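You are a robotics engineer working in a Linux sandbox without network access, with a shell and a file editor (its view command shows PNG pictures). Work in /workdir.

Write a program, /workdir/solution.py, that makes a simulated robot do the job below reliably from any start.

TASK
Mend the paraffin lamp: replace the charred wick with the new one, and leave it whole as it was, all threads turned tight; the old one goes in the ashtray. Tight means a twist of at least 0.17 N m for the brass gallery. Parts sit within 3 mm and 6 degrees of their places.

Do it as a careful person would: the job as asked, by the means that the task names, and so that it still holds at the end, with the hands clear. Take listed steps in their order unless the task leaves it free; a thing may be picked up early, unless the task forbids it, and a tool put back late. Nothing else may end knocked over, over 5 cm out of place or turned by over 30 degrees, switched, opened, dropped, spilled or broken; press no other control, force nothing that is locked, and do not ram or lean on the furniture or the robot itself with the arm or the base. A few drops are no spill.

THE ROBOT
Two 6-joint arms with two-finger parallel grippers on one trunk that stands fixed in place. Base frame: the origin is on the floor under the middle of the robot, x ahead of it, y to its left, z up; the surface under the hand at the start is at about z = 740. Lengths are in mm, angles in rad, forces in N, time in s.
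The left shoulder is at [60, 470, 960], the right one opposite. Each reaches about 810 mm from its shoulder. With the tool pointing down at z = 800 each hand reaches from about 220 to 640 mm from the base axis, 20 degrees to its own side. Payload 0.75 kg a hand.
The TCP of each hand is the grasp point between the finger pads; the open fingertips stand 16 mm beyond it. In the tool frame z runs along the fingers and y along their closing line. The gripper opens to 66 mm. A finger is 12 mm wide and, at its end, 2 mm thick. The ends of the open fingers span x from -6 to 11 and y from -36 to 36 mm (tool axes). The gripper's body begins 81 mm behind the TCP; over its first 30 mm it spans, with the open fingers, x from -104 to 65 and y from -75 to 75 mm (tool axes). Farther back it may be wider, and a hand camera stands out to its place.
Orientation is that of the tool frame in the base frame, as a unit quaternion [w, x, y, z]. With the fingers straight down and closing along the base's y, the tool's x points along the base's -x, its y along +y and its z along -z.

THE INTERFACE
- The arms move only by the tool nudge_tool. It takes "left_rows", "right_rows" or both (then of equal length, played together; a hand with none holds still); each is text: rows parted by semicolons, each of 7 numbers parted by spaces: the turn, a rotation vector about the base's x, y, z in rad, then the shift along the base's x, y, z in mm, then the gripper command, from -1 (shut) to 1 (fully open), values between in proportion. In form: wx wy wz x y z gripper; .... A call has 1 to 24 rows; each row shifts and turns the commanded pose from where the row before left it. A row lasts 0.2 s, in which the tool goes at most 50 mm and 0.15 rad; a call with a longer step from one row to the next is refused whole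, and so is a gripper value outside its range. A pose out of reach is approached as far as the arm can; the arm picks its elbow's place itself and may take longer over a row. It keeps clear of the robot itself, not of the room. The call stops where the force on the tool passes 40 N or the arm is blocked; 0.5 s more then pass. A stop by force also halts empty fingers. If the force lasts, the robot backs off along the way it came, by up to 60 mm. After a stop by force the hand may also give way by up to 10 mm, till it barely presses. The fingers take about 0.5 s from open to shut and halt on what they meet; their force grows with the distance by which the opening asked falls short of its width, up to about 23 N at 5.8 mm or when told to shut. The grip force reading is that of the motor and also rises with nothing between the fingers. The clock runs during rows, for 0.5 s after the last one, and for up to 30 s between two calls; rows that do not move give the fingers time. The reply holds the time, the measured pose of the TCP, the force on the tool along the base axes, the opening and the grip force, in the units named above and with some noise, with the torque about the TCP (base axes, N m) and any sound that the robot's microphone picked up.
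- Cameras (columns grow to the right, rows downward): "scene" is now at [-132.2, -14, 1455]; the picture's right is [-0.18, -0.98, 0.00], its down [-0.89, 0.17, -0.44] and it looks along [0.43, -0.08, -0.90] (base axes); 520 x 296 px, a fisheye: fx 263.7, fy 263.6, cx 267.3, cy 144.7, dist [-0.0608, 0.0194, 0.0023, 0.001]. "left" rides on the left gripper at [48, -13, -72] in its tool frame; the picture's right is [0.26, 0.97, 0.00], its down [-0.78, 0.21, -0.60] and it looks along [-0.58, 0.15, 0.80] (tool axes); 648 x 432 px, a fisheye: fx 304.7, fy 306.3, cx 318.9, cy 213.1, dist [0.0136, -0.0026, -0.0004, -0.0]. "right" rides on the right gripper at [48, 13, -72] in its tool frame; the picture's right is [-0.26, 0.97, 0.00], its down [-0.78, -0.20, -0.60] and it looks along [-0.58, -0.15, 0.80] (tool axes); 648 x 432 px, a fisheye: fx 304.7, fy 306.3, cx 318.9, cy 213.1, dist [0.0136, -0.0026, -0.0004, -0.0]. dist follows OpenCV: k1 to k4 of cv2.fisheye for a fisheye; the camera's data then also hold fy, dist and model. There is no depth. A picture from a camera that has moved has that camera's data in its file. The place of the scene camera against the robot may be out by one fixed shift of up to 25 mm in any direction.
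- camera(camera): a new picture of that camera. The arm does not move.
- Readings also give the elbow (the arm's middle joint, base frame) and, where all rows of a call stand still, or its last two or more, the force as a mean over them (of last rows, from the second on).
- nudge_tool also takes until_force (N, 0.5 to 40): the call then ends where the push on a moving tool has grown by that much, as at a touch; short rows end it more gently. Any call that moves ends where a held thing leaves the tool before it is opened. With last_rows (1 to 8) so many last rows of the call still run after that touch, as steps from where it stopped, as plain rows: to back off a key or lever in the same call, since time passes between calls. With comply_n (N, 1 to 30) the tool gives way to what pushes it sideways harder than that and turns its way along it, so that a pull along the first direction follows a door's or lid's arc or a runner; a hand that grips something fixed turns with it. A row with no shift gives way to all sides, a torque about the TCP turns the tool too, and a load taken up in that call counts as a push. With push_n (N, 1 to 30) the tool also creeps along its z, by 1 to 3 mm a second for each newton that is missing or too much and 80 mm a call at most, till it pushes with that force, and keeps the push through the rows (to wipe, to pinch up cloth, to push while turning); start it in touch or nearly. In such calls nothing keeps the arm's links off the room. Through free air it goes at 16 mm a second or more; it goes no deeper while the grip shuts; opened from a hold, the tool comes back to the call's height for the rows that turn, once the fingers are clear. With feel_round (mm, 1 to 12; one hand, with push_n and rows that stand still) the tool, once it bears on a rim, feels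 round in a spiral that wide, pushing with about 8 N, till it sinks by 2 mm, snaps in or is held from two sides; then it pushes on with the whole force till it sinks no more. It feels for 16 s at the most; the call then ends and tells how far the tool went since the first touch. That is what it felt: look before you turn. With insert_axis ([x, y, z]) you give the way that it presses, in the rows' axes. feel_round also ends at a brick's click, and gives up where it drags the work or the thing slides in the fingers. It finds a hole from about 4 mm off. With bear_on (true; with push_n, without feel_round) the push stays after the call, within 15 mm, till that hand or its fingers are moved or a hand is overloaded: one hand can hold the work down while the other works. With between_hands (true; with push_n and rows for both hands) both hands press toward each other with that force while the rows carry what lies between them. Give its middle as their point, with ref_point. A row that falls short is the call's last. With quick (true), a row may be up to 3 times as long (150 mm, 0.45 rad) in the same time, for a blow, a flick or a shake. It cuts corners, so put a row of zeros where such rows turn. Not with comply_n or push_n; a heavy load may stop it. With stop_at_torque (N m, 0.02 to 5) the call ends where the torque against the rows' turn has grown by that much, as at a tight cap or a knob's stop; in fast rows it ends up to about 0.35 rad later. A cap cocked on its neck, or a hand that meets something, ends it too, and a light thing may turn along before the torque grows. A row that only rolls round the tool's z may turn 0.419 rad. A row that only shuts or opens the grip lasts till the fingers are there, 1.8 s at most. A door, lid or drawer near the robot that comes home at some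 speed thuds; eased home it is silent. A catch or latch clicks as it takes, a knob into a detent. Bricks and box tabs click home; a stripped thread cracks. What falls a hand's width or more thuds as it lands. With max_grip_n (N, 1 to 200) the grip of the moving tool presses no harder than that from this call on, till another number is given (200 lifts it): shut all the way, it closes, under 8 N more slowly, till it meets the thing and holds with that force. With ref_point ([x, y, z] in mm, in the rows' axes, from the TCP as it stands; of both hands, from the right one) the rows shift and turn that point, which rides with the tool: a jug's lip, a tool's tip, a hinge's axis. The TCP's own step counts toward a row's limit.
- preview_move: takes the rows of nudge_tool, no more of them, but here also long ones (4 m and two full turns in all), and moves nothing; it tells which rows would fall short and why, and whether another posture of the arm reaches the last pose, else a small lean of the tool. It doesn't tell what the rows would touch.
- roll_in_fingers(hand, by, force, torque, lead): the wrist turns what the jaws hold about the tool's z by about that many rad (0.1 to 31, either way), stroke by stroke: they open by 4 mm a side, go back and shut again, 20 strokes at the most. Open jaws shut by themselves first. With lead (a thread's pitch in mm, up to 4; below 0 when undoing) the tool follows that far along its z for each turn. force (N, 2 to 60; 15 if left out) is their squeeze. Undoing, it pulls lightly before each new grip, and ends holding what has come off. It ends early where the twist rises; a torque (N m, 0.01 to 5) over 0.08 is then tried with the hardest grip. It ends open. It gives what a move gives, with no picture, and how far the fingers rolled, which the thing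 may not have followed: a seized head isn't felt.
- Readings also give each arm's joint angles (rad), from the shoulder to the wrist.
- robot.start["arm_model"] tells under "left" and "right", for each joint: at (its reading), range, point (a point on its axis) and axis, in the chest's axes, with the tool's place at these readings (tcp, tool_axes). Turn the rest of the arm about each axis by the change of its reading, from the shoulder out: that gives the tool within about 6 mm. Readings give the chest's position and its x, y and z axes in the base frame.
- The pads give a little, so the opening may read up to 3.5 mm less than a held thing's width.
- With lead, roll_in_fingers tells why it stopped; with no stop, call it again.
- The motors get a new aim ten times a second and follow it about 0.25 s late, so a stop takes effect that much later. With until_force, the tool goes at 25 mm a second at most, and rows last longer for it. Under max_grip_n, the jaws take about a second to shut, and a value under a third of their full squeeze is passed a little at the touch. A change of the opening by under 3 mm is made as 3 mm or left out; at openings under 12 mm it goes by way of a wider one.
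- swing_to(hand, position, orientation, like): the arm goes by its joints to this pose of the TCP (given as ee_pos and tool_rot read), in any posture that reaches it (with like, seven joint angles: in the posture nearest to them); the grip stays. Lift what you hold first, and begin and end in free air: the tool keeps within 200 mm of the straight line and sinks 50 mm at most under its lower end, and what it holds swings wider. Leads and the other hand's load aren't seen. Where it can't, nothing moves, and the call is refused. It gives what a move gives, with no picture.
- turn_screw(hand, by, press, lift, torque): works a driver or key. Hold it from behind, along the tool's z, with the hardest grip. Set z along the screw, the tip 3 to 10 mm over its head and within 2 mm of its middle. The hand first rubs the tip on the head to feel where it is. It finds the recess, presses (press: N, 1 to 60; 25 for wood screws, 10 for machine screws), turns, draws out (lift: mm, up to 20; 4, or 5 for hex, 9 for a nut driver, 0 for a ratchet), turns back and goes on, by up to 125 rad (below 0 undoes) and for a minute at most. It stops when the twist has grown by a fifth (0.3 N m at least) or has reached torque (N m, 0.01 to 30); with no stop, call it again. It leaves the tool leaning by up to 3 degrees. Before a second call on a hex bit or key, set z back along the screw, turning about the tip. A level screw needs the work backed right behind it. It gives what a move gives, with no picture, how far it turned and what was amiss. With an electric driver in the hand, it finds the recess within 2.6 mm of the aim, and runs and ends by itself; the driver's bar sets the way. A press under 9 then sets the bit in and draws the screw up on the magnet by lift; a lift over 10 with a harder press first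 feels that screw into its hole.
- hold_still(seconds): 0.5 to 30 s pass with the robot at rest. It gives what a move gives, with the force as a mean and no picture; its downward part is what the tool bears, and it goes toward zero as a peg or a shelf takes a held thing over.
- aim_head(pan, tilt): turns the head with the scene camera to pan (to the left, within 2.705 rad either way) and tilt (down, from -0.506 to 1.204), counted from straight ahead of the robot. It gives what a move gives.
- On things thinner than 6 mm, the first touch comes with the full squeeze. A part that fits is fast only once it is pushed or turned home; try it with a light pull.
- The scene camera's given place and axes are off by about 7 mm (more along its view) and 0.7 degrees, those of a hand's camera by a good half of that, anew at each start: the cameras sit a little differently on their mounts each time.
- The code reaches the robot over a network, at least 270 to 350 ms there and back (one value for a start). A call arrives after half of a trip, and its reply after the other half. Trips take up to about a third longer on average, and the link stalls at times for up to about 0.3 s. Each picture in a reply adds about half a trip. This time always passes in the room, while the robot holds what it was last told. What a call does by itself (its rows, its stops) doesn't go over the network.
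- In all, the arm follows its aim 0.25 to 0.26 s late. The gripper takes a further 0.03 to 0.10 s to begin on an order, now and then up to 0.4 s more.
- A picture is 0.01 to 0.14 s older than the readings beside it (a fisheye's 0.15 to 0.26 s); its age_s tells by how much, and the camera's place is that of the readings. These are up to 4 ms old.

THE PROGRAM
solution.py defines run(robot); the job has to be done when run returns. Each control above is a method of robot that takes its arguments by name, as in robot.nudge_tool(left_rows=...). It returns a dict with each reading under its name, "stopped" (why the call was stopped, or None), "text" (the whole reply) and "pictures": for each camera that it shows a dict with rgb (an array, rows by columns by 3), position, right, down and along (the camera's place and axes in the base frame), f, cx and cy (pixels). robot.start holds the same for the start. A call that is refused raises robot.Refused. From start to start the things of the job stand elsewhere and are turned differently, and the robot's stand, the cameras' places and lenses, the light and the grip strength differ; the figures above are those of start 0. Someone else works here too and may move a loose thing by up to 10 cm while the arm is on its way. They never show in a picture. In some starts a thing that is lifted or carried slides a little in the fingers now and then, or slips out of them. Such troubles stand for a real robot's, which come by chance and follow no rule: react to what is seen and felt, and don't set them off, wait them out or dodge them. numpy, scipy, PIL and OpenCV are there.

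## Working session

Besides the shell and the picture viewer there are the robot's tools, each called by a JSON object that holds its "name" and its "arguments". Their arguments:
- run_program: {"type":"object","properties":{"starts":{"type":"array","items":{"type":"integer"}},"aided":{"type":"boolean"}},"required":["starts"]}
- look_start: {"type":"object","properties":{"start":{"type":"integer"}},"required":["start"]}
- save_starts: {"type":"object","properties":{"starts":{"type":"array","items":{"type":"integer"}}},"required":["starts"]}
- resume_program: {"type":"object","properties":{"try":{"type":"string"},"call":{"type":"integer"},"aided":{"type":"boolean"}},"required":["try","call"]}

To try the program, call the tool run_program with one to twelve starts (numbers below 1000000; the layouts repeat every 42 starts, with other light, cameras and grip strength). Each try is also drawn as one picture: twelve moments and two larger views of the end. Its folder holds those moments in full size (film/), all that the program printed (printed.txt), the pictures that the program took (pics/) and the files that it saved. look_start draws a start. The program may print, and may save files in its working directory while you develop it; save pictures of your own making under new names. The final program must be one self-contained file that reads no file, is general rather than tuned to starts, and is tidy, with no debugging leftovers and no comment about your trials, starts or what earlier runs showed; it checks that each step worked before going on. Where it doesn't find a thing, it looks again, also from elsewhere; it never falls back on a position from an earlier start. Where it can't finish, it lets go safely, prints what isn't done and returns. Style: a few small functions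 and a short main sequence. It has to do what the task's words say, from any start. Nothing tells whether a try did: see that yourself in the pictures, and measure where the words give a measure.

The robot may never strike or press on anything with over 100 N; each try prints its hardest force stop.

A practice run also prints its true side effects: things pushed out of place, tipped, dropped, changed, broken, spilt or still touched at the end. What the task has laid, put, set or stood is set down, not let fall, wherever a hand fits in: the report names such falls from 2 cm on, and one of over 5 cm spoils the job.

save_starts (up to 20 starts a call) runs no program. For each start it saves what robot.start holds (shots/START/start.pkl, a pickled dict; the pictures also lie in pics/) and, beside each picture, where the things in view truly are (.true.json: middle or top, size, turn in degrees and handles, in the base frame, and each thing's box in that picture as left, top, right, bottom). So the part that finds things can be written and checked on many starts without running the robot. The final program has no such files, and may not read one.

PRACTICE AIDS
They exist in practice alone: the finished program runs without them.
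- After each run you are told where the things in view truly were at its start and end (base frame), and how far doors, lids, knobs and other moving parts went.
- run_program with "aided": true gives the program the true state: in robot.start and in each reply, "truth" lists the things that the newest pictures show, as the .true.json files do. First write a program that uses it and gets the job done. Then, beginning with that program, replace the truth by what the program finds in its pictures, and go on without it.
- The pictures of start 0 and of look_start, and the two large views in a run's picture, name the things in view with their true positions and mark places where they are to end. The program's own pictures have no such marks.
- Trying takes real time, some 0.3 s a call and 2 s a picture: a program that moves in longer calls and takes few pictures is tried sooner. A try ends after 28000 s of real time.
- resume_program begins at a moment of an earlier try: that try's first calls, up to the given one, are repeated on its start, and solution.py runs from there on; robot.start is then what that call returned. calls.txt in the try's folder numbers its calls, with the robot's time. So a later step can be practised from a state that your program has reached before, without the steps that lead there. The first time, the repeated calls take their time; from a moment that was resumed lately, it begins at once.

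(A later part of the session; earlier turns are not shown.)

```bash
cd /workdir && cat src/e_job.py
```

```text
# ---------------------------------------------------------------- the bench

BOARD_SIZE = np.array([(-170, -400), (130, 400)])       # its corners, from the lamp
BLOCKS = [(-70, -150, 0), (80, -350, 0)]                # the blocks fixed on it, likewise
LEAFLET = 165                                           # how far behind the lamp it stands, leaning back
MIDDLE = np.array([340, 0, BOARD])                      # where both hands reach well


class Part:
    """A part of the lamp.  seat: its height in the lamp; whole: the lamp's shape with it on top;
    grasp: how high on it the fingertips go; width: their opening there; leans: how far the hand
    may lean, the best first; lying: its tilt when it has fallen over; spot: where it waits, from
    the lamp; place: where it was last known to be, unless it is held."""

    def __init__(self, name, shape, seat, whole, grasp, width, leans, lying, spot=None):
        self.name, self.shape, self.seat, self.whole = name, shape, seat, whole
        self.grasp, self.width, self.leans, self.lying, self.spot = grasp, width, leans, lying, spot
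        self.over, self.wide = shape.height - grasp + 25, shape.radius > 40
        self.opening = 42 if shape is WICK else OPEN
        self.place = None

    def holds(self):
        """Its poses in the tool frame, the best first.  In an upright hand it lies on the wrist's axis."""
        leans, tilt = self.leans, tilt_of(self.place)
        if tilt > 5:
            leans = sorted(range(-75, 76, 10), key=lambda lean: abs(abs(lean) - tilt / 2) + 25 * (lean < 0))
        return [inv(aim((depth if lean else -TIP[0], 0, self.grasp + abs(depth)), lean, 0))
                for lean, depth in zip(leans, 5 * np.sin(np.radians(leans)))]

    def top(self):
        return self.shape.span(self.place)[1]

    def middle(self):
        return self.place @ pose((0, 0, self.shape.height / 2))


class Bench:
    """Where things are.  site: where the lamp stood at first; stack: the parts that are on it."""

    def __init__(self):
        self.old_wick, self.new_wick = (Part(name, WICK, 71, WITH_WICK, 23.5, 23, (15, 25, 5, 35, 45), 76)
                                        for name in ("charred wick", "new wick"))
        self.gallery = Part("gallery", GALLERY, 76.2, WITH_GALLERY, 20, 50.3, (0, 8), 90, (-95, 185, 0))
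        self.covers = [Part("cone", CONE, 92, WITH_CONE, 7, 31, (5, 15, 25), 102, (55, 165, 0)),
                       self.gallery,
                       Part("chimney", CHIMNEY, 99, WITH_GALLERY, 88, 32, (10, 20, 30), 97.5, (70, 335, 0)),
                       Part("shade", SHADE, 135.5, LAMP, 46.2, 46.2, (15, 25), 125, (-90, 325, 0))]
        self.stack, self.screwed = [self.old_wick, *self.covers], True
        self.lamp = self.site = self.ashtray = None

    def set_lamp(self, place):
        self.lamp = upright(place)
        for part in self.stack:
            part.place = raised(self.lamp, part.seat)

    def parts(self):
        return [part for part in (self.old_wick, self.new_wick, *self.covers) if part.place is not None]

    def things(self):
        """Shape and place of all that is on the board."""
        return [(FONT, self.lamp), *((BLOCK, pose(self.site + block)) for block in BLOCKS),
                *((ASHTRAY, pose(point)) for point in [self.ashtray] if point is not None),
                *((part.shape, part.place) for part in self.parts())]

    def whole(self):
        """The lamp's shape as it is now."""
        return self.stack[-1].whole if self.stack else FONT

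    def over_lamp(self):
        return raised(self.lamp, 12 + max([FONT.height] + [part.seat + part.shape.height for part in self.stack]))

    def level(self):
        """The height at which the hand passes over everything."""
        return 25 + max(shape.span(place)[1] for shape, place in self.things())

    def on_lamp(self, part):
        return apart(part.place, self.lamp) < 40

    def on_board(self, points, margin):
        low, high = self.site[:2] + BOARD_SIZE + np.outer((1, -1), (margin, margin))
        return points[((points[:, :2] > low) & (points[:, :2] < high)).all(1)]

    def vacant(self, points, part):
        """Those of the points at which the part may be, as nothing else is known to be there."""
        others = [(FONT, self.lamp), *((p.shape, p.middle()) for p in self.parts() if p is not part)]
        if part is not self.old_wick and self.ashtray is not None:
            others.append((ASHTRAY, pose(self.ashtray)))
        for shape, place in others:
            points = points[norm(points[:, :2] - place[:2, 3], axis=1) > shape.radius + 8]
        return points

    def is_clear(self, points, margin, but=None):
        """Whether the points keep off all things by this margin, but for those at one place."""
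        for shape, place in self.things():
            tops, radii = shape.pillars(place)
            off = points[:, None] - tops
            within = (norm(off[..., :2], axis=2) < radii + margin) & (off[..., 2] < margin)
            if within.any() and (but is None or apart(place, but) > 25):
                return False
        return ((points - self.site) @ (1, 0, -0.3)).max() < LEAFLET - min(margin, 10)

    def bare_spots(self, part, near):
        """The points on the board that have room for the part and the fingers, the nearest first."""
        spots = self.on_board(near + grid(500, 20), part.shape.radius + 10)
        return (spot for spot in sorted(spots, key=lambda spot: norm(spot - near))
                if self.is_clear(spot[None], part.shape.radius + 40))

    def stances(self, hand, part, holds, place, rise=10):
        """The tool poses, and their holds, that have the part at this place, the best first."""
        floor, bearing = min(BOARD, part.shape.span(place)[0]), hand.bearing(place[:3, 3])
        choices = product(np.arange(-31, 32) / 10, range(len(holds)), (10, 5, 1))
        for turn, k, margin in sorted(choices, key=lambda c: abs(c[0]) + c[1] / 2 + 16 / c[2]):
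            tool = place @ pose(turn=(0, 0, bearing + turn)) @ inv(holds[k])
            if abs(tool[2, 1]) < 0.1 and tool[2, 2] < -0.55 and hand.reaches(tool, rise):
                points = carry(tool, hull(part.opening))
                if points[:, 2].min() > floor + 2 + margin / 4 and self.is_clear(points, margin, place):
                    yield tool, holds[k]


# ---------------------------------------------------------------- the job

SHUT = 0.0
STROKE = 2.5                # the wrist rolls this far either way
PITCH = 2.0                 # of the gallery's thread
TIGHT = 0.17                # N m beyond what it takes to run the gallery along its thread
THREAD = 4.0                # how high over its seat the gallery rests before it is screwed on


class Job(Bench):
    """The steps of the work.  One hand does them; the other helps out where that one can't reach."""

    def __init__(self, robot):
        super().__init__()
        self.robot, self.hand, self.other = robot, Hand(robot, "left"), Hand(robot, "right")

    def get_ready(self):
        for hand in (self.other, self.hand):
            hand.anchor()
        rest(self.other)
        for _ in range(3):
            try:
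                rest(self.hand)
                self.set_lamp(calibrate(self.hand, LAMP, find_lamp(self.robot)))
                self.site = self.lamp[:3, 3]
                return
            except Trouble as trouble:
                print(trouble)
        raise Trouble("the lamp can't be made out")

    # ------------------------------------------------------------ finding the way

    def stance(self, part, holds, place, rise=10):
        for found in self.stances(self.hand, part, holds, place, rise):
            return found
        raise OutOfReach(f"the {self.hand.side} hand can't get at {place[:3, 3].round()}")

    def ashtray_floor(self):
        """A place in the ashtray, somewhat nearer than its middle."""
        bearing = self.hand.bearing(self.ashtray)
        return pose(self.ashtray + (-24 * np.cos(bearing), -24 * np.sin(bearing), 4))

    def grasps_for_goal(self, part):
        """The tool poses and holds to take the part with that also get it to where it belongs."""
        goal = self.ashtray_floor() if part is self.old_wick else raised(self.lamp, part.seat)
        rise = 55 if part is self.old_wick else (self.over_lamp() - goal)[2, 3] + 10
        holds = [hold for hold in part.holds() if any(self.stances(self.hand, part, [hold], goal, rise))]
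        return self.stances(self.hand, part, holds, part.place, part.over)

    def grasp(self, part):
        holds = part.holds()[:1 if part is self.gallery and self.screwed else None]
        if part is self.old_wick or part not in self.stack:
            for found in self.grasps_for_goal(part):
                return found
        return self.stance(part, holds, part.place, part.over)

    def setting(self, place):
        """The tool pose that has the load at this place."""
        return self.stance(self.hand.load, [self.hand.hold], place)[0]

    def bare_place(self, near):
        """A place to set the load down at, standing if the hold allows that."""
        hand, part = self.hand, self.hand.load
        for spot in self.bare_spots(part, near):
            place = part.shape.laid(spot, part.lying * (tilt_of(hand.hold) < 128), hand.bearing(spot) + np.pi / 2)
            if any(self.stances(hand, part, [hand.hold], place, part.over + 30)):
                return place
        raise Trouble(f"there is no room for the {part.name}")

    def travel(self, target, within=5.0):
        target = self.hand.drawn_in(target)
        if self.hand.miss(target) > 20:
            self.hand.fly(target, self.level())
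        self.hand.settle(target, within)

    # ------------------------------------------------------------ looking

    def look_at(self, point, height):
        """A view of the point from this far over it, or from as much higher as is safe."""
        target = self.hand.outlook(point, 0.4 * height, height)
        while not self.is_clear(carry(target, hull(OPEN)), 35):
            height += 10
            target = self.hand.outlook(point, 0.4 * height, height)
        self.travel(target, within=15)
        return self.hand.look()

    def survey(self, near):
        """Views of the board, and the points they are of: first round the near one, then all over."""
        for point in (*(np.array([near[0], near[1] + y, BOARD]) for y in (0, 100, -100)),
                      *(self.site + (-30, y, 0) for y in (-100, -250, 50, 250))):
            yield self.look_at(point, 170), point

    def find_ashtray(self, near):
        for view, point in self.survey(near):
            if (found := find_blue(view, point, 200)) is not None:
                self.ashtray = found
                return
        raise Trouble("the ashtray isn't to be found")

    def find_on_board(self, part, near):
        """Look over the board for the part: standing, and failing that, lying; then look closely."""
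        for tilt in (0, part.lying):
            for view, point in self.survey(near):
                fit = scan(view, part.shape, self.vacant(self.on_board(point + grid(260, 2.2), -70), part), tilt)
                if fit.sure and tilt:
                    point = np.r_[carry(fit.place, (0, 0, part.shape.height / 2))[:2], BOARD]
                    view = self.look_at(point, part.shape.height + 50)
                    fit = scan(view, part.shape, point + grid(20, 1.5), tilt)
                if fit.sure:
                    return fit.place if tilt else upright(fit.place)
        raise Trouble(f"the {part.name} isn't to be found")

    def find_again(self, part):
        """Find a part that isn't where it should be: askew on the lamp, or somewhere on the board."""
        place = None
        if self.on_lamp(part):
            seat = raised(self.lamp, part.seat)
            view = self.look_at(seat[:3, 3], part.shape.height + 50)
            view.screens.append((self.whole(), self.lamp))
            place = seek_askew(view, part.shape, seat, scope=3)
        part.place = self.find_on_board(part, part.place[:3, 3]) if place is None else place

    def sight_lamp(self, view):
        """Find the lamp by its whole shape, or else by its topmost part."""
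        for shape, seat in [(self.whole(), 0), *((part.shape, part.seat) for part in self.stack[-1:])]:
            place = seek(view, shape, raised(self.lamp, seat))
            if place is not None:
                return self.set_lamp(raised(place, -seat))
        raise Trouble("the lamp isn't to be seen where it stood")

    def sight_part(self, part):
        """Look for the part from here, and then from elsewhere."""
        view = self.hand.look()
        if part in self.stack:
            return self.sight_lamp(view)
        if self.on_lamp(part) or tilt_of(part.place) > 5:
            place = seek_askew(view, part.shape, part.place)
        elif (place := seek(view, part.shape, part.place)) is not None:
            place = upright(place) if len(self.vacant(place[None, :3, 3], part)) else None
        if place is None:
            return self.find_again(part)
        part.place = place

    def sight_load(self):
        """Measure how the load lies in the fingers; gives the view, with the load blocking it."""
        hand, part, view = self.hand, self.hand.load, self.hand.look()
        for scope in (1, 3):
            pivots = [hand.tool @ pose(TIP, (0, angle, 0)) @ pose(-TIP) @ hand.hold
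                      for angle in np.radians(np.arange(-8 * scope, 8 * scope + 1, 2))]
            shifts = np.array([*product(np.arange(-4 * scope, 4.1 * scope, 0.8), [0], range(-5, 8 + 4 * scope))])
            fit = search([view], part.shape, pivots, shifts @ hand.tool[:3, :3].T, spread(3, 3, 3), 2.5)[0]
            if fit.sure:
                position, up = (inv(hand.tool) @ fit.place)[:3, [3, 2]].T
                along = np.cross((0, 1, 0), up)
                hand.hold = frame(position, [along, np.cross(up, along), up])
                view.screens += [(part.shape, fit.place)] * (not part.shape.glass)
                return view
        raise Trouble(f"the {part.name} isn't to be seen in the fingers")

    # ------------------------------------------------------------ taking and letting go

    def hover(self, part, tool, gap=18):
        """The tool pose, raised so that the fingertips are this far over the part."""
        return raised(tool, part.top() + gap - carry(tool, TIP)[2])

    def shut_on(self, part):
        self.hand.set_grip(SHUT)
        if abs(self.hand.opening - part.width) > 4:
            raise Trouble(f"the fingers missed the {part.name}")

    def straddle(self, part):
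        """Bring the open fingers down on either side of the part; gives how they will hold it."""
        grasp, hold = self.grasp(part)
        self.travel(self.hover(part, grasp))
        if self.hand.lower(grasp, fine=part is self.gallery) > 3:
            raise Trouble(f"the fingers met something on their way to the {part.name}")
        return hold

    def take(self, part):
        hand = self.hand
        if hand.load:
            return
        hand.grip = part.opening
        for _ in range(6):
            before = part.place
            self.travel(self.hover(part, self.grasp(part)[0], 18 + 15 * part.wide))
            self.sight_part(part)
            if apart(part.place, before) < 6:
                break
        hold = self.straddle(part)
        self.shut_on(part)
        if part is self.gallery and self.screwed:
            self.unscrew(hold)
        self.stack = [other for other in self.stack if other is not part]
        level = self.over_lamp()[2, 3] if self.on_lamp(part) else BOARD + 30
        hand.load, hand.hold, part.place = part, hold, None
        hand.rise(level, speed=40)
        if not hand.holds_on():
            raise Trouble(f"the {part.name} didn't come up with the fingers")

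    def let_go(self, part, place):
        """Open and rise; gives how the part is seen to sit at the place, or None."""
        self.hand.load, part.place = None, place
        self.hand.set_grip(part.opening)
        self.hand.glide(self.hover(part, self.hand.tool, 25), speed=60)
        return seek_askew(self.hand.look(), part.shape, place)

    def set_down(self, place):
        hand, part = self.hand, self.hand.load
        if not -10 < hand.lower(self.setting(place), beyond=12) < 11:
            raise Trouble(f"the {part.name} didn't come down on level ground")
        place = pose(hand.foot(hand.tool) - place[:3, 3]) @ place
        seen = self.let_go(part, place)
        if seen is None or tilt_of(inv(place) @ seen) > 8:
            raise Trouble(f"the {part.name} doesn't stay as it was put")
        part.place = pose((seen - place)[:3, 3]) @ place

    def park(self, near):
        place = self.bare_place(near)
        self.travel(self.setting(raised(place, 25)))
        self.sight_load()
        self.travel(self.setting(raised(place, 25)), within=8)
        self.set_down(place)

    def peek(self):
        """See from the side that the lamp's top is still where it was last measured."""
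        top, hold = pose((*self.stack[-1].place[:2, 3], self.lamp[2, 3])), self.hand.hold
        over = raised(self.setting(self.over_lamp()), 13)
        self.travel(over @ hold @ pose((-100, 185, 0)) @ inv(hold), within=15)
        self.sight_lamp(self.sight_load())
        if norm((self.lamp - top)[:3, 3]) < 6:
            self.set_lamp(top)

    def leave(self, part, seat):
        """Let go of a part of the lamp, and see that it sits true at this height."""
        goal = raised(self.lamp, seat)
        place = self.let_go(part, goal)
        if place is None or tilt_of(place) > 5 or norm((place - goal)[:3, 3]) > 5:
            raise Trouble(f"the {part.name} doesn't sit right")
        part.place = pose(carry(place, (0, 0, part.shape.height)) - (0, 0, part.shape.height))

    # ------------------------------------------------------------ the gallery's thread

    def regrip(self, angle):
        self.hand.set_grip(OPEN)
        self.hand.roll(angle)
        self.shut_on(self.gallery)

    def comes_off(self, hold):
        """Lift the gallery a little, and look whether the font stays behind."""
        hand, start = self.hand, self.hand.tool
        hand.glide(raised(start, 12), speed=20)
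        hand.load, hand.hold = self.gallery, hold
        with suppress(Trouble):
            font = seek(self.sight_load(), WITH_CONE, self.lamp)
            if font is not None and hand.foot(hand.tool)[2] - font[2, 3] > self.gallery.seat + 8:
                return True
        hand.load = None
        hand.lower(start)
        return False

    def unscrew(self, hold):
        hand = self.hand
        hand.roll(hand.joints[5] + 0.35, pace=0.06, lead=PITCH)
        for strokes in (3, 1, 1):
            for _ in range(strokes):
                hand.roll(STROKE, pace=0.3, lead=PITCH)
                self.regrip(-STROKE)
            hand.roll(0, pace=0.3, lead=PITCH)
            if self.comes_off(hold):
                self.screwed = False
                return
        raise Trouble("the gallery doesn't come off its thread")

    def screw_on(self):
        """Turn step by step, till the twist has grown by TIGHT over that of the running thread, or
        till it grows no more at the thread's end."""
        hand, twists, turned, grown, strained = self.hand, [], 0.0, np.zeros(2), 0
        self.screwed = True
        self.straddle(self.gallery)
        while grown.min() < TIGHT and strained < 5 and turned < 26:
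            if hand.grip == OPEN or hand.joints[5] < 0.3 - STROKE:
                self.regrip(STROKE)
            step = 0.6 if turned < 10 else 0.3 if grown[-1] < 0.05 else 0.1
            hand.roll(hand.joints[5] - step, pace=0.21, lead=PITCH)
            twists.append(hand.twist())
            turned, grown = turned + step, twists[-2:] - np.median(twists)
            strained += turned > 11 and grown[-1] > 0.6 * TIGHT
        hand.set_grip(OPEN)
        hand.roll(0)
        _twists(turned, twists)
        if max(twists[-4:]) - np.median(twists) < 0.8 * TIGHT:
            raise Trouble("the gallery doesn't get tight")

    # ------------------------------------------------------------ the steps

    def take_off(self, part):
        if self.hand.load or self.on_lamp(part):
            self.take(part)
            self.park(self.site + part.spot)

    def throw_away(self, part):
        if self.ashtray is None:
            self.new_wick.place = self.find_on_board(self.new_wick, self.site + (-60, -100, 0))
            self.find_ashtray(self.site + (-55, -220, 0))
        if not self.hand.load and apart(part.middle(), pose(self.ashtray)) < 45:
            return
        self.take(part)
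        for _ in range(4):
            before = self.ashtray
            self.travel(self.setting(raised(self.ashtray_floor(), 45)))
            if (found := find_blue(self.sight_load(), before, 130)) is None:
                self.find_ashtray(before)
            else:
                self.ashtray = found
            if norm(self.ashtray - before) < 12:
                break
        self.travel(self.setting(raised(self.ashtray_floor(), 40)))
        self.set_down(self.ashtray_floor())

    def put_on(self, part):
        hand = self.hand
        self.take(part)
        if part.wide:
            self.peek()
        for _ in range(4):
            self.travel(self.setting(self.over_lamp()), within=4)
            view = self.sight_load()
            if not part.wide:
                self.sight_lamp(view)
            if hand.miss(self.setting(self.over_lamp())) < 5:
                break
        seat = part.seat + THREAD * (part is self.gallery)
        if hand.lower(self.setting(raised(self.lamp, seat)), beyond=4, fine=True) > 2.5:
            hand.feel_in(self.lamp[2, 3] + seat + 2.5)
        height = hand.foot(hand.tool)[2] - self.lamp[2, 3] - seat
        if height > 4 or not hand.holds_on():
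            raise Trouble(f"the {part.name} stuck {height:.0f} mm over its seat")
        self.stack.append(part)
        self.leave(part, seat)
        if part is self.gallery:
            self.screw_on()
            self.leave(part, part.seat)

    # ------------------------------------------------------------ when a step fails

    def recover(self, part):
        """Get the hand clear, and find the part again if it isn't held."""
        hand = self.hand
        if hand.load and not hand.holds_on():
            hand.load, part.place = None, hand.tool @ hand.hold
        if not hand.load:
            hand.set_grip(part.opening)
        hand.rise(self.level())
        if not hand.load and not (part is self.gallery and self.screwed):
            _mishap(self)
            self.stack = [other for other in self.stack if other is not part]
            self.find_again(part)

    def change_hands(self):
        rest(self.hand)
        self.hand, self.other = self.other, self.hand
        if not self.hand.calibrated:
            self.hand.shift((self.lamp - calibrate(self.hand, self.whole(), self.lamp))[:3, 3])

    def reach_otherwise(self, part):
        """Set the load down to take it anew; where that is of no help, go on with the other hand."""
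        if self.hand.load:
            self.park(MIDDLE)
            if any(self.grasps_for_goal(part)):
                return
        self.change_hands()

    def attempt(self, step, part):
        """Do the step; after trouble, put things right and try again, but not after two bumps."""
        troubles = []
        while len(troubles) < 8 and sum(isinstance(trouble, Bump) for trouble in troubles) < 2:
            try:
                if troubles:
                    (self.reach_otherwise if isinstance(troubles[-1], OutOfReach) else self.recover)(part)
                elif self.hand.side == "right":
                    self.change_hands()
                return step(part)
            except Trouble as trouble:
                print(trouble)
                troubles.append(trouble)
        raise troubles[-1]

    def withdraw(self):
        """Set down what is still held, and take the hand away."""
        hand = self.hand
        with suppress(Trouble, self.robot.Refused):
            if hand.holds_on():
                place = self.bare_place(np.r_[hand.foot(hand.tool)[:2], BOARD])
                self.travel(self.setting(raised(place, 30)))
                hand.lower(self.setting(place), beyond=15)
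            hand.load = None
            hand.set_grip(OPEN)
            rest(hand)


def run(robot):
    job = Job(robot)
    steps = [*((job.take_off, part) for part in reversed(job.covers)), (job.throw_away, job.old_wick),
             *((job.put_on, part) for part in (job.new_wick, *job.covers))]
    try:
        job.get_ready()
        while steps:
            job.attempt(*steps[0])
            steps.pop(0)
    except (Trouble, robot.Refused) as trouble:
        print(f"Stopped, as {trouble}.")
        for step, part in steps:
            print(f"Not done: {step.__name__.replace('_', ' ')} the {part.name}")
    job.withdraw()
```

```bash
cd /workdir && cat dev.py x6.py mk.sh summ.py
```

```text
# ======== development harness ========
import pickle as _pk, time as _time, traceback as _tb, sys as _sys, base64 as _b64
np.set_printoptions(precision=1,suppress=True,linewidth=200)
_LOG=[]; _N=[0]; _SHOTS=[]; _VIEWS=[]; _STATES={}; _TRUTH={}
_RES=_pk.loads(_b64.b64decode(_RESUME)) if '_RESUME' in globals() else None
if _RES: _RES.update(globals().get('_PATCH',{})); _N[0]=_RES['n']
_SKIP=('left_','right_','chest','head','t:','taken','stops so far','left joints allow','right joints allow')
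class _Rec:
    def __init__(s,r): s._r=r; s.start=r.start; s.Refused=r.Refused; _LOG.append(('start',{},r.start))
    def __getattr__(s,name):
        def f(**k):
            r=getattr(s._r,name)(**k); _N[0]+=1; _LOG.append((name,k,{**r,'n':_N[0],'pictures':{c:{a:b for a,b in p.items() if a!='rgb'} for c,p in r.get('pictures',{}).items()}}))
            t=r.get('truth')
            if t:
                for x in (t['things'] if isinstance(t,dict) else t):
                    key=(x.get('centre'),x.get('yaw'),x.get('tilt'))
                    if 'centre' in x and x['name'] not in ('lamp board','lamp leaflet') and _TRUTH.get(x['name'])!=key:
                        _TRUTH[x['name']]=key; print('      [%d] truth %s %s yaw %s tilt %s foot %s'%(_N[0],x['name'],*key,x['foot_top_z'][0]))
            extra=[l for l in r['text'].split('\n') if not l.startswith(_SKIP)]
            if r.get('stopped') or extra: print('   [%d] !! %s stopped=%s %s'%(_N[0],name,r.get('stopped'),extra))
            return r
        return f
def _now(): return [r['t'] for _,_,r in _LOG if 't' in r][-1]
def _name(shape):
    for k,v in globals().items():
        if v is shape: return k
    return type(shape).__name__
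def _overlay(view,shape,place,tag,s=2):
    im=cv2.resize(view.rgb.astype(np.uint8),None,fx=s,fy=s,interpolation=cv2.INTER_CUBIC)
    P,_=view.outline(shape,place,3.5); v=view.shows(P); U=view.project(P)
    for u,k in zip(U,v): cv2.circle(im,tuple(np.clip(np.round((u+.5)*s-.5),-999,9999).astype(int)),1,(0,255,255) if k else (255,0,255),-1)
    if len(U):
        a=np.clip(U.min(0)-25,0,view.size-30).astype(int)*s; b=np.clip(U.max(0)+25,30,view.size).astype(int)*s; im=im[a[1]:b[1],a[0]:b[0]]
    if view.size[0]>600: im=im[::-1,::-1]
    k=400/max(im.shape[:2]); im=cv2.resize(im,None,fx=k,fy=k,interpolation=cv2.INTER_AREA if k<1 else cv2.INTER_CUBIC)
    cv2.putText(im,tag,(2,12),0,.45,(0,0,0),3); cv2.putText(im,tag,(2,12),0,.45,(255,255,255),1); _SHOTS.append((tag,cv2.imencode('.jpg',im[:,:,::-1])[1]))
_search=search
def search(views,shape,guesses,shifts,doubt,*a,**k):
    t=_time.process_time(); F=_search(views,shape,guesses,shifts,doubt,*a,**k); n=_name(shape); f=F[0]; g=guesses[len(guesses)//2]
    other=max([x.support for x in F if norm((x.place-f.place)[:3,3])>2]+[0])
    print('   [%d] fit %s at %s d=%s tilt %.1f sup %.2f/%.2f n %d (%.1fs)'%(_N[0],n,f.place[:3,3],f.place[:3,3]-g[:3,3],tilt_of(f.place),f.support,other,f.count,_time.process_time()-t))
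    v=views[-1]; _VIEWS.append(dict(n=_N[0],shape=n,camera=v.camera,screens=[(_name(s),getattr(s,'gap',[0,0])[1]*2,p) for s,p in v.screens],guesses=guesses,nshifts=len(shifts),place=f.place,support=f.support,pic={a:b for a,b in getattr(v,'picture',{}).items() if a!='rgb'}))
    _overlay(v,shape,f.place,'%d %s %.2f'%(_N[0],n,f.support)); return F
_find_blue=find_blue
def find_blue(view,near,reach):
    p=_find_blue(view,near,reach); print('   [%d] blue'%_N[0],p)
    _overlay(view,Round((0,0,0),(50,0,1),(50,18,1),(0,18,0)),pose(near if p is None else p),'%d blue'%_N[0]); return p
def _state(h,tag=''):
    T=h.tool; r=h.reply
    print('   [%d] %s foot %s z %s j6 %.3f w %.1f F %s T %s'%(_N[0],tag,h.foot(T),T[:3,2]*57.3,h.joints[5],h.opening,r[h.side+'_ft_force'],r[h.side+'_torque']))
def _cal(h,b,n): print('cal',h.side,'off',np.degrees(h.offsets),'mount',b.x[6:12]*[1,1,1,57.3,57.3,57.3],'lamp',b.x[12:],'n',n,'cost %.1f'%b.cost)
_view=Hand.view
def _v(h,p,t):
    v=_view(h,p,t); v.picture=p; return v
Hand.view=_v
def _twists(t,w): print('   twists turned %.1f'%t,' '.join('%.2f'%x for x in w))
def _mishap(j): print('   [%d] MISHAP t=%.0f'%(_N[0],_now())); j.robot.camera(camera='scene'); j.hand.picture()
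def _trace(h,e,b): print('      [%d] lower'%_N[0],e,round(b,1),h.reply[h.side+'_ft_force'])
def _parts(j): return [j.old_wick,j.new_wick,*j.covers]
def _save(j):
    h=j.hand; P=_parts(j)
    _STATES[_N[0]]=dict(n=_N[0],step=_STEP[0],hands=[{k:getattr(h,k) for k in ('side','calibrated','offsets','mount','grip','hold','command','zero','points','axes','end')} for h in (j.hand,j.other)],
        job={k:v for k,v in vars(j).items() if isinstance(v,(np.ndarray,int,float))},stack=[P.index(p) for p in j.stack],held=h.load and P.index(h.load),parts=[(p.place,p.leans) for p in P])
    _STATES[_N[0]]=_pk.loads(_pk.dumps(_STATES[_N[0]]))
def _load(j,s):
    P=_parts(j); [(vars(h).update(d),h.read(j.robot.start)) for h,d in zip((j.hand,j.other),s['hands'])]; vars(j).update(s['job']); j.stack=[P[i] for i in s['stack']]; j.hand.load=None if s['held'] is None else P[s['held']]
    for p,(a,b) in zip(P,s['parts']): p.place=a
    if 'screwed' not in s['job']: j.screwed=j.gallery in j.stack
_STEP=[0]; _DEPTH=[0]
def _step(name):
    f=getattr(Job,name)
    def g(j,*a):
        if _DEPTH[0]: return f(j,*a)
        _STEP[0]+=1
        if _RES and _STEP[0]<_RES['step']: return
        if _RES and _STEP[0]==_RES['step']:
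            _load(j,_RES)
            if '_instead' in globals(): _DEPTH[0]=1; _instead(j); _DEPTH[0]=0
        print('== [%d] t=%.0f step %d %s %s'%(_N[0],_now(),_STEP[0],name,a[1].name if a else '')); _save(j); _DEPTH[0]=1
        try: f(j,*a)
        finally: _DEPTH[0]=0
    setattr(Job,name,g)
for _n in ('get_ready','attempt'): _step(_n)
def _after(cls,name,save=False):
    f=getattr(cls,name)
    def g(s,*a,**k):
        if save: _save(s)
        h=getattr(s,'hand',s); was=h.hold; r=f(s,*a,**k); _state(h,name+(' -> %.1f'%r if isinstance(r,float) else ''))
        if name=='sight_load': print('      hold',h.hold[:3,3],h.hold[:3,2]*57.3,'change',(inv(was)@h.hold)[:3,3],'%.1f'%tilt_of(inv(was)@h.hold))
        return r
    g.__name__=name; setattr(cls,name,g)
for _n in ('lower','feel_in'): _after(Hand,_n)
for _n in ('shut_on','travel','sight_load','comes_off'): _after(Job,_n)
for _n in ('screw_on','put_on','park','throw_away','recover','straddle'): _after(Job,_n,True)
_run=run
def run(robot):
    t0=_time.time(); r=_Rec(robot); out=_sys.stdout; _sys.stdout=open('trace.txt','w')
    if _RES: r.start={**robot.start,**r.hold_still(seconds=.5),'arm_model':robot.start['arm_model']}
    try: _run(r)
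    except SystemExit: print('EXIT')
    except Exception: _tb.print_exc(file=_sys.stdout); print('CRASH')
    finally:
        print('real time %.0f cpu %.0f sim %.0f'%(_time.time()-t0,_time.process_time(),_now()))
        _LOG[0]=('start',{},{k:v for k,v in robot.start.items() if k!='pictures'})
        for o,n in ((_LOG,'log'),(_VIEWS,'views'),(_SHOTS,'shots'),(_STATES,'states')): _pk.dump(o,open(n+'.pkl','wb'))
        _sys.stdout.close(); _sys.stdout=out; print(''.join([l for l in open('trace.txt') if l.startswith(('the ','there ','CRASH','EXIT','real','Stopped'))][-8:]))

# deliberate drops, for practice only
_rise=Hand.rise; _DROPPED=set(); _RNG=[None]
def _rise2(h,level,speed=60):
    if _RNG[0] is None: _RNG[0]=np.random.default_rng(int(abs(h.offsets[0])*1e7))
    r=_RNG[0]; key=(_STEP[0],)
    if speed==40 and h.load and key not in _DROPPED:
        _DROPPED.add(key)
        if r.random()<0.55:
            T=h.tool; up=r.uniform(18,30); a=r.uniform(0,6.3); d=r.uniform(0,4)*(up>24 or h.load.name=='new wick')
            h.glide(raised(T,up),speed=40)
            if d: h.glide(pose((d*np.cos(a),d*np.sin(a),0))@raised(T,up),speed=40)
            print('   [%d] DROP %s up %.0f side %.1f'%(_N[0],h.load.name,up,d))
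            h.set_grip(h.load.width+6); h.opening=0
            raise Trouble('dropped on purpose')
    _rise(h,level,speed)
Hand.rise=_rise2
#!/bin/bash
# mk.sh [RUN CALL [extra.py]] : development build
cat src/a_geo.py src/b_see.py src/c_parts.py src/d_hand.py src/e_job.py > solution.py
if [ -n "$1" ]; then python - $1 $2 >> solution.py <<'P'
import sys,pickle,base64
s=pickle.load(open(sys.argv[1]+'/states.pkl','rb'))[int(sys.argv[2])]
print('\n_RESUME=%r'%base64.b64encode(pickle.dumps(s)))
P
fi
[ -n "$3" ] && cat $3 >> solution.py
cat dev.py >> solution.py; python -c "import solution"
import sys,re,collections
for run in sys.argv[1:]:
    print('#####',run); sup=collections.defaultdict(list); step=''; line=[]
    for l in open(run+'/trace.txt'):
        l=l.rstrip()
        m=re.match(r'\s+\[(\d+)\] fit (\w+) .* tilt (\S+) sup (\S+)/',l)
        if m: sup[m[2]].append(m[4][1:]); continue
        m=re.match(r'\s+\[(\d+)\] lower -> (\S+)',l)
        if m: line.append(m[2]); continue
        if l.startswith('=='): line.append('|'+l.split()[1]+l.split()[-1][:4]); continue
        m=re.search(r'change \[(.*)\] (\S+)',l)
        if m and (abs(float(m[1].split()[2]))>4 or float(m[2])>4): print(l)
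        if l.startswith(('  File','    ','Traceback')) and not l.startswith('   t'): continue
        if re.match(r'\s+\[\d+\] (truth|lower|travel|shut_on|sight_load|park|put_on|throw_away|screw_on|comes_off|blue)',l) or l.startswith('      hold'): continue
        print(l[:230])
    print(' '.join(line)); print('low:',' '.join(k+' '+x for k,v in sup.items() for x in v if float(x)<.46))
```

```bash
cd /workdir && cat > final.sh <<'E'
#!/bin/bash
cat src/a_geo.py src/b_see.py src/c_parts.py src/d_hand.py src/e_job.py | grep -vE '^\s*_(trace|cal|twists|mishap)\(' > solution.py
python -c "import solution" && wc solution.py && grep -nE '\b_[a-z]+\(' solution.py
E
chmod +x final.sh; ls runs/029_start31; tail -30 runs/029_start31/trace.txt; cat runs/029_start31/printed.txt; tail -5 runs/029_start31/calls.txt | cut -c1-200
```

```text
calls.txt
film
film.png
pics
printed.txt
solution.py
trace.txt
30 69.3 s nudge_tool
31 69.6 s camera
32 70.1 s camera
33 73.0 s nudge_tool
34 73.3 s camera
```

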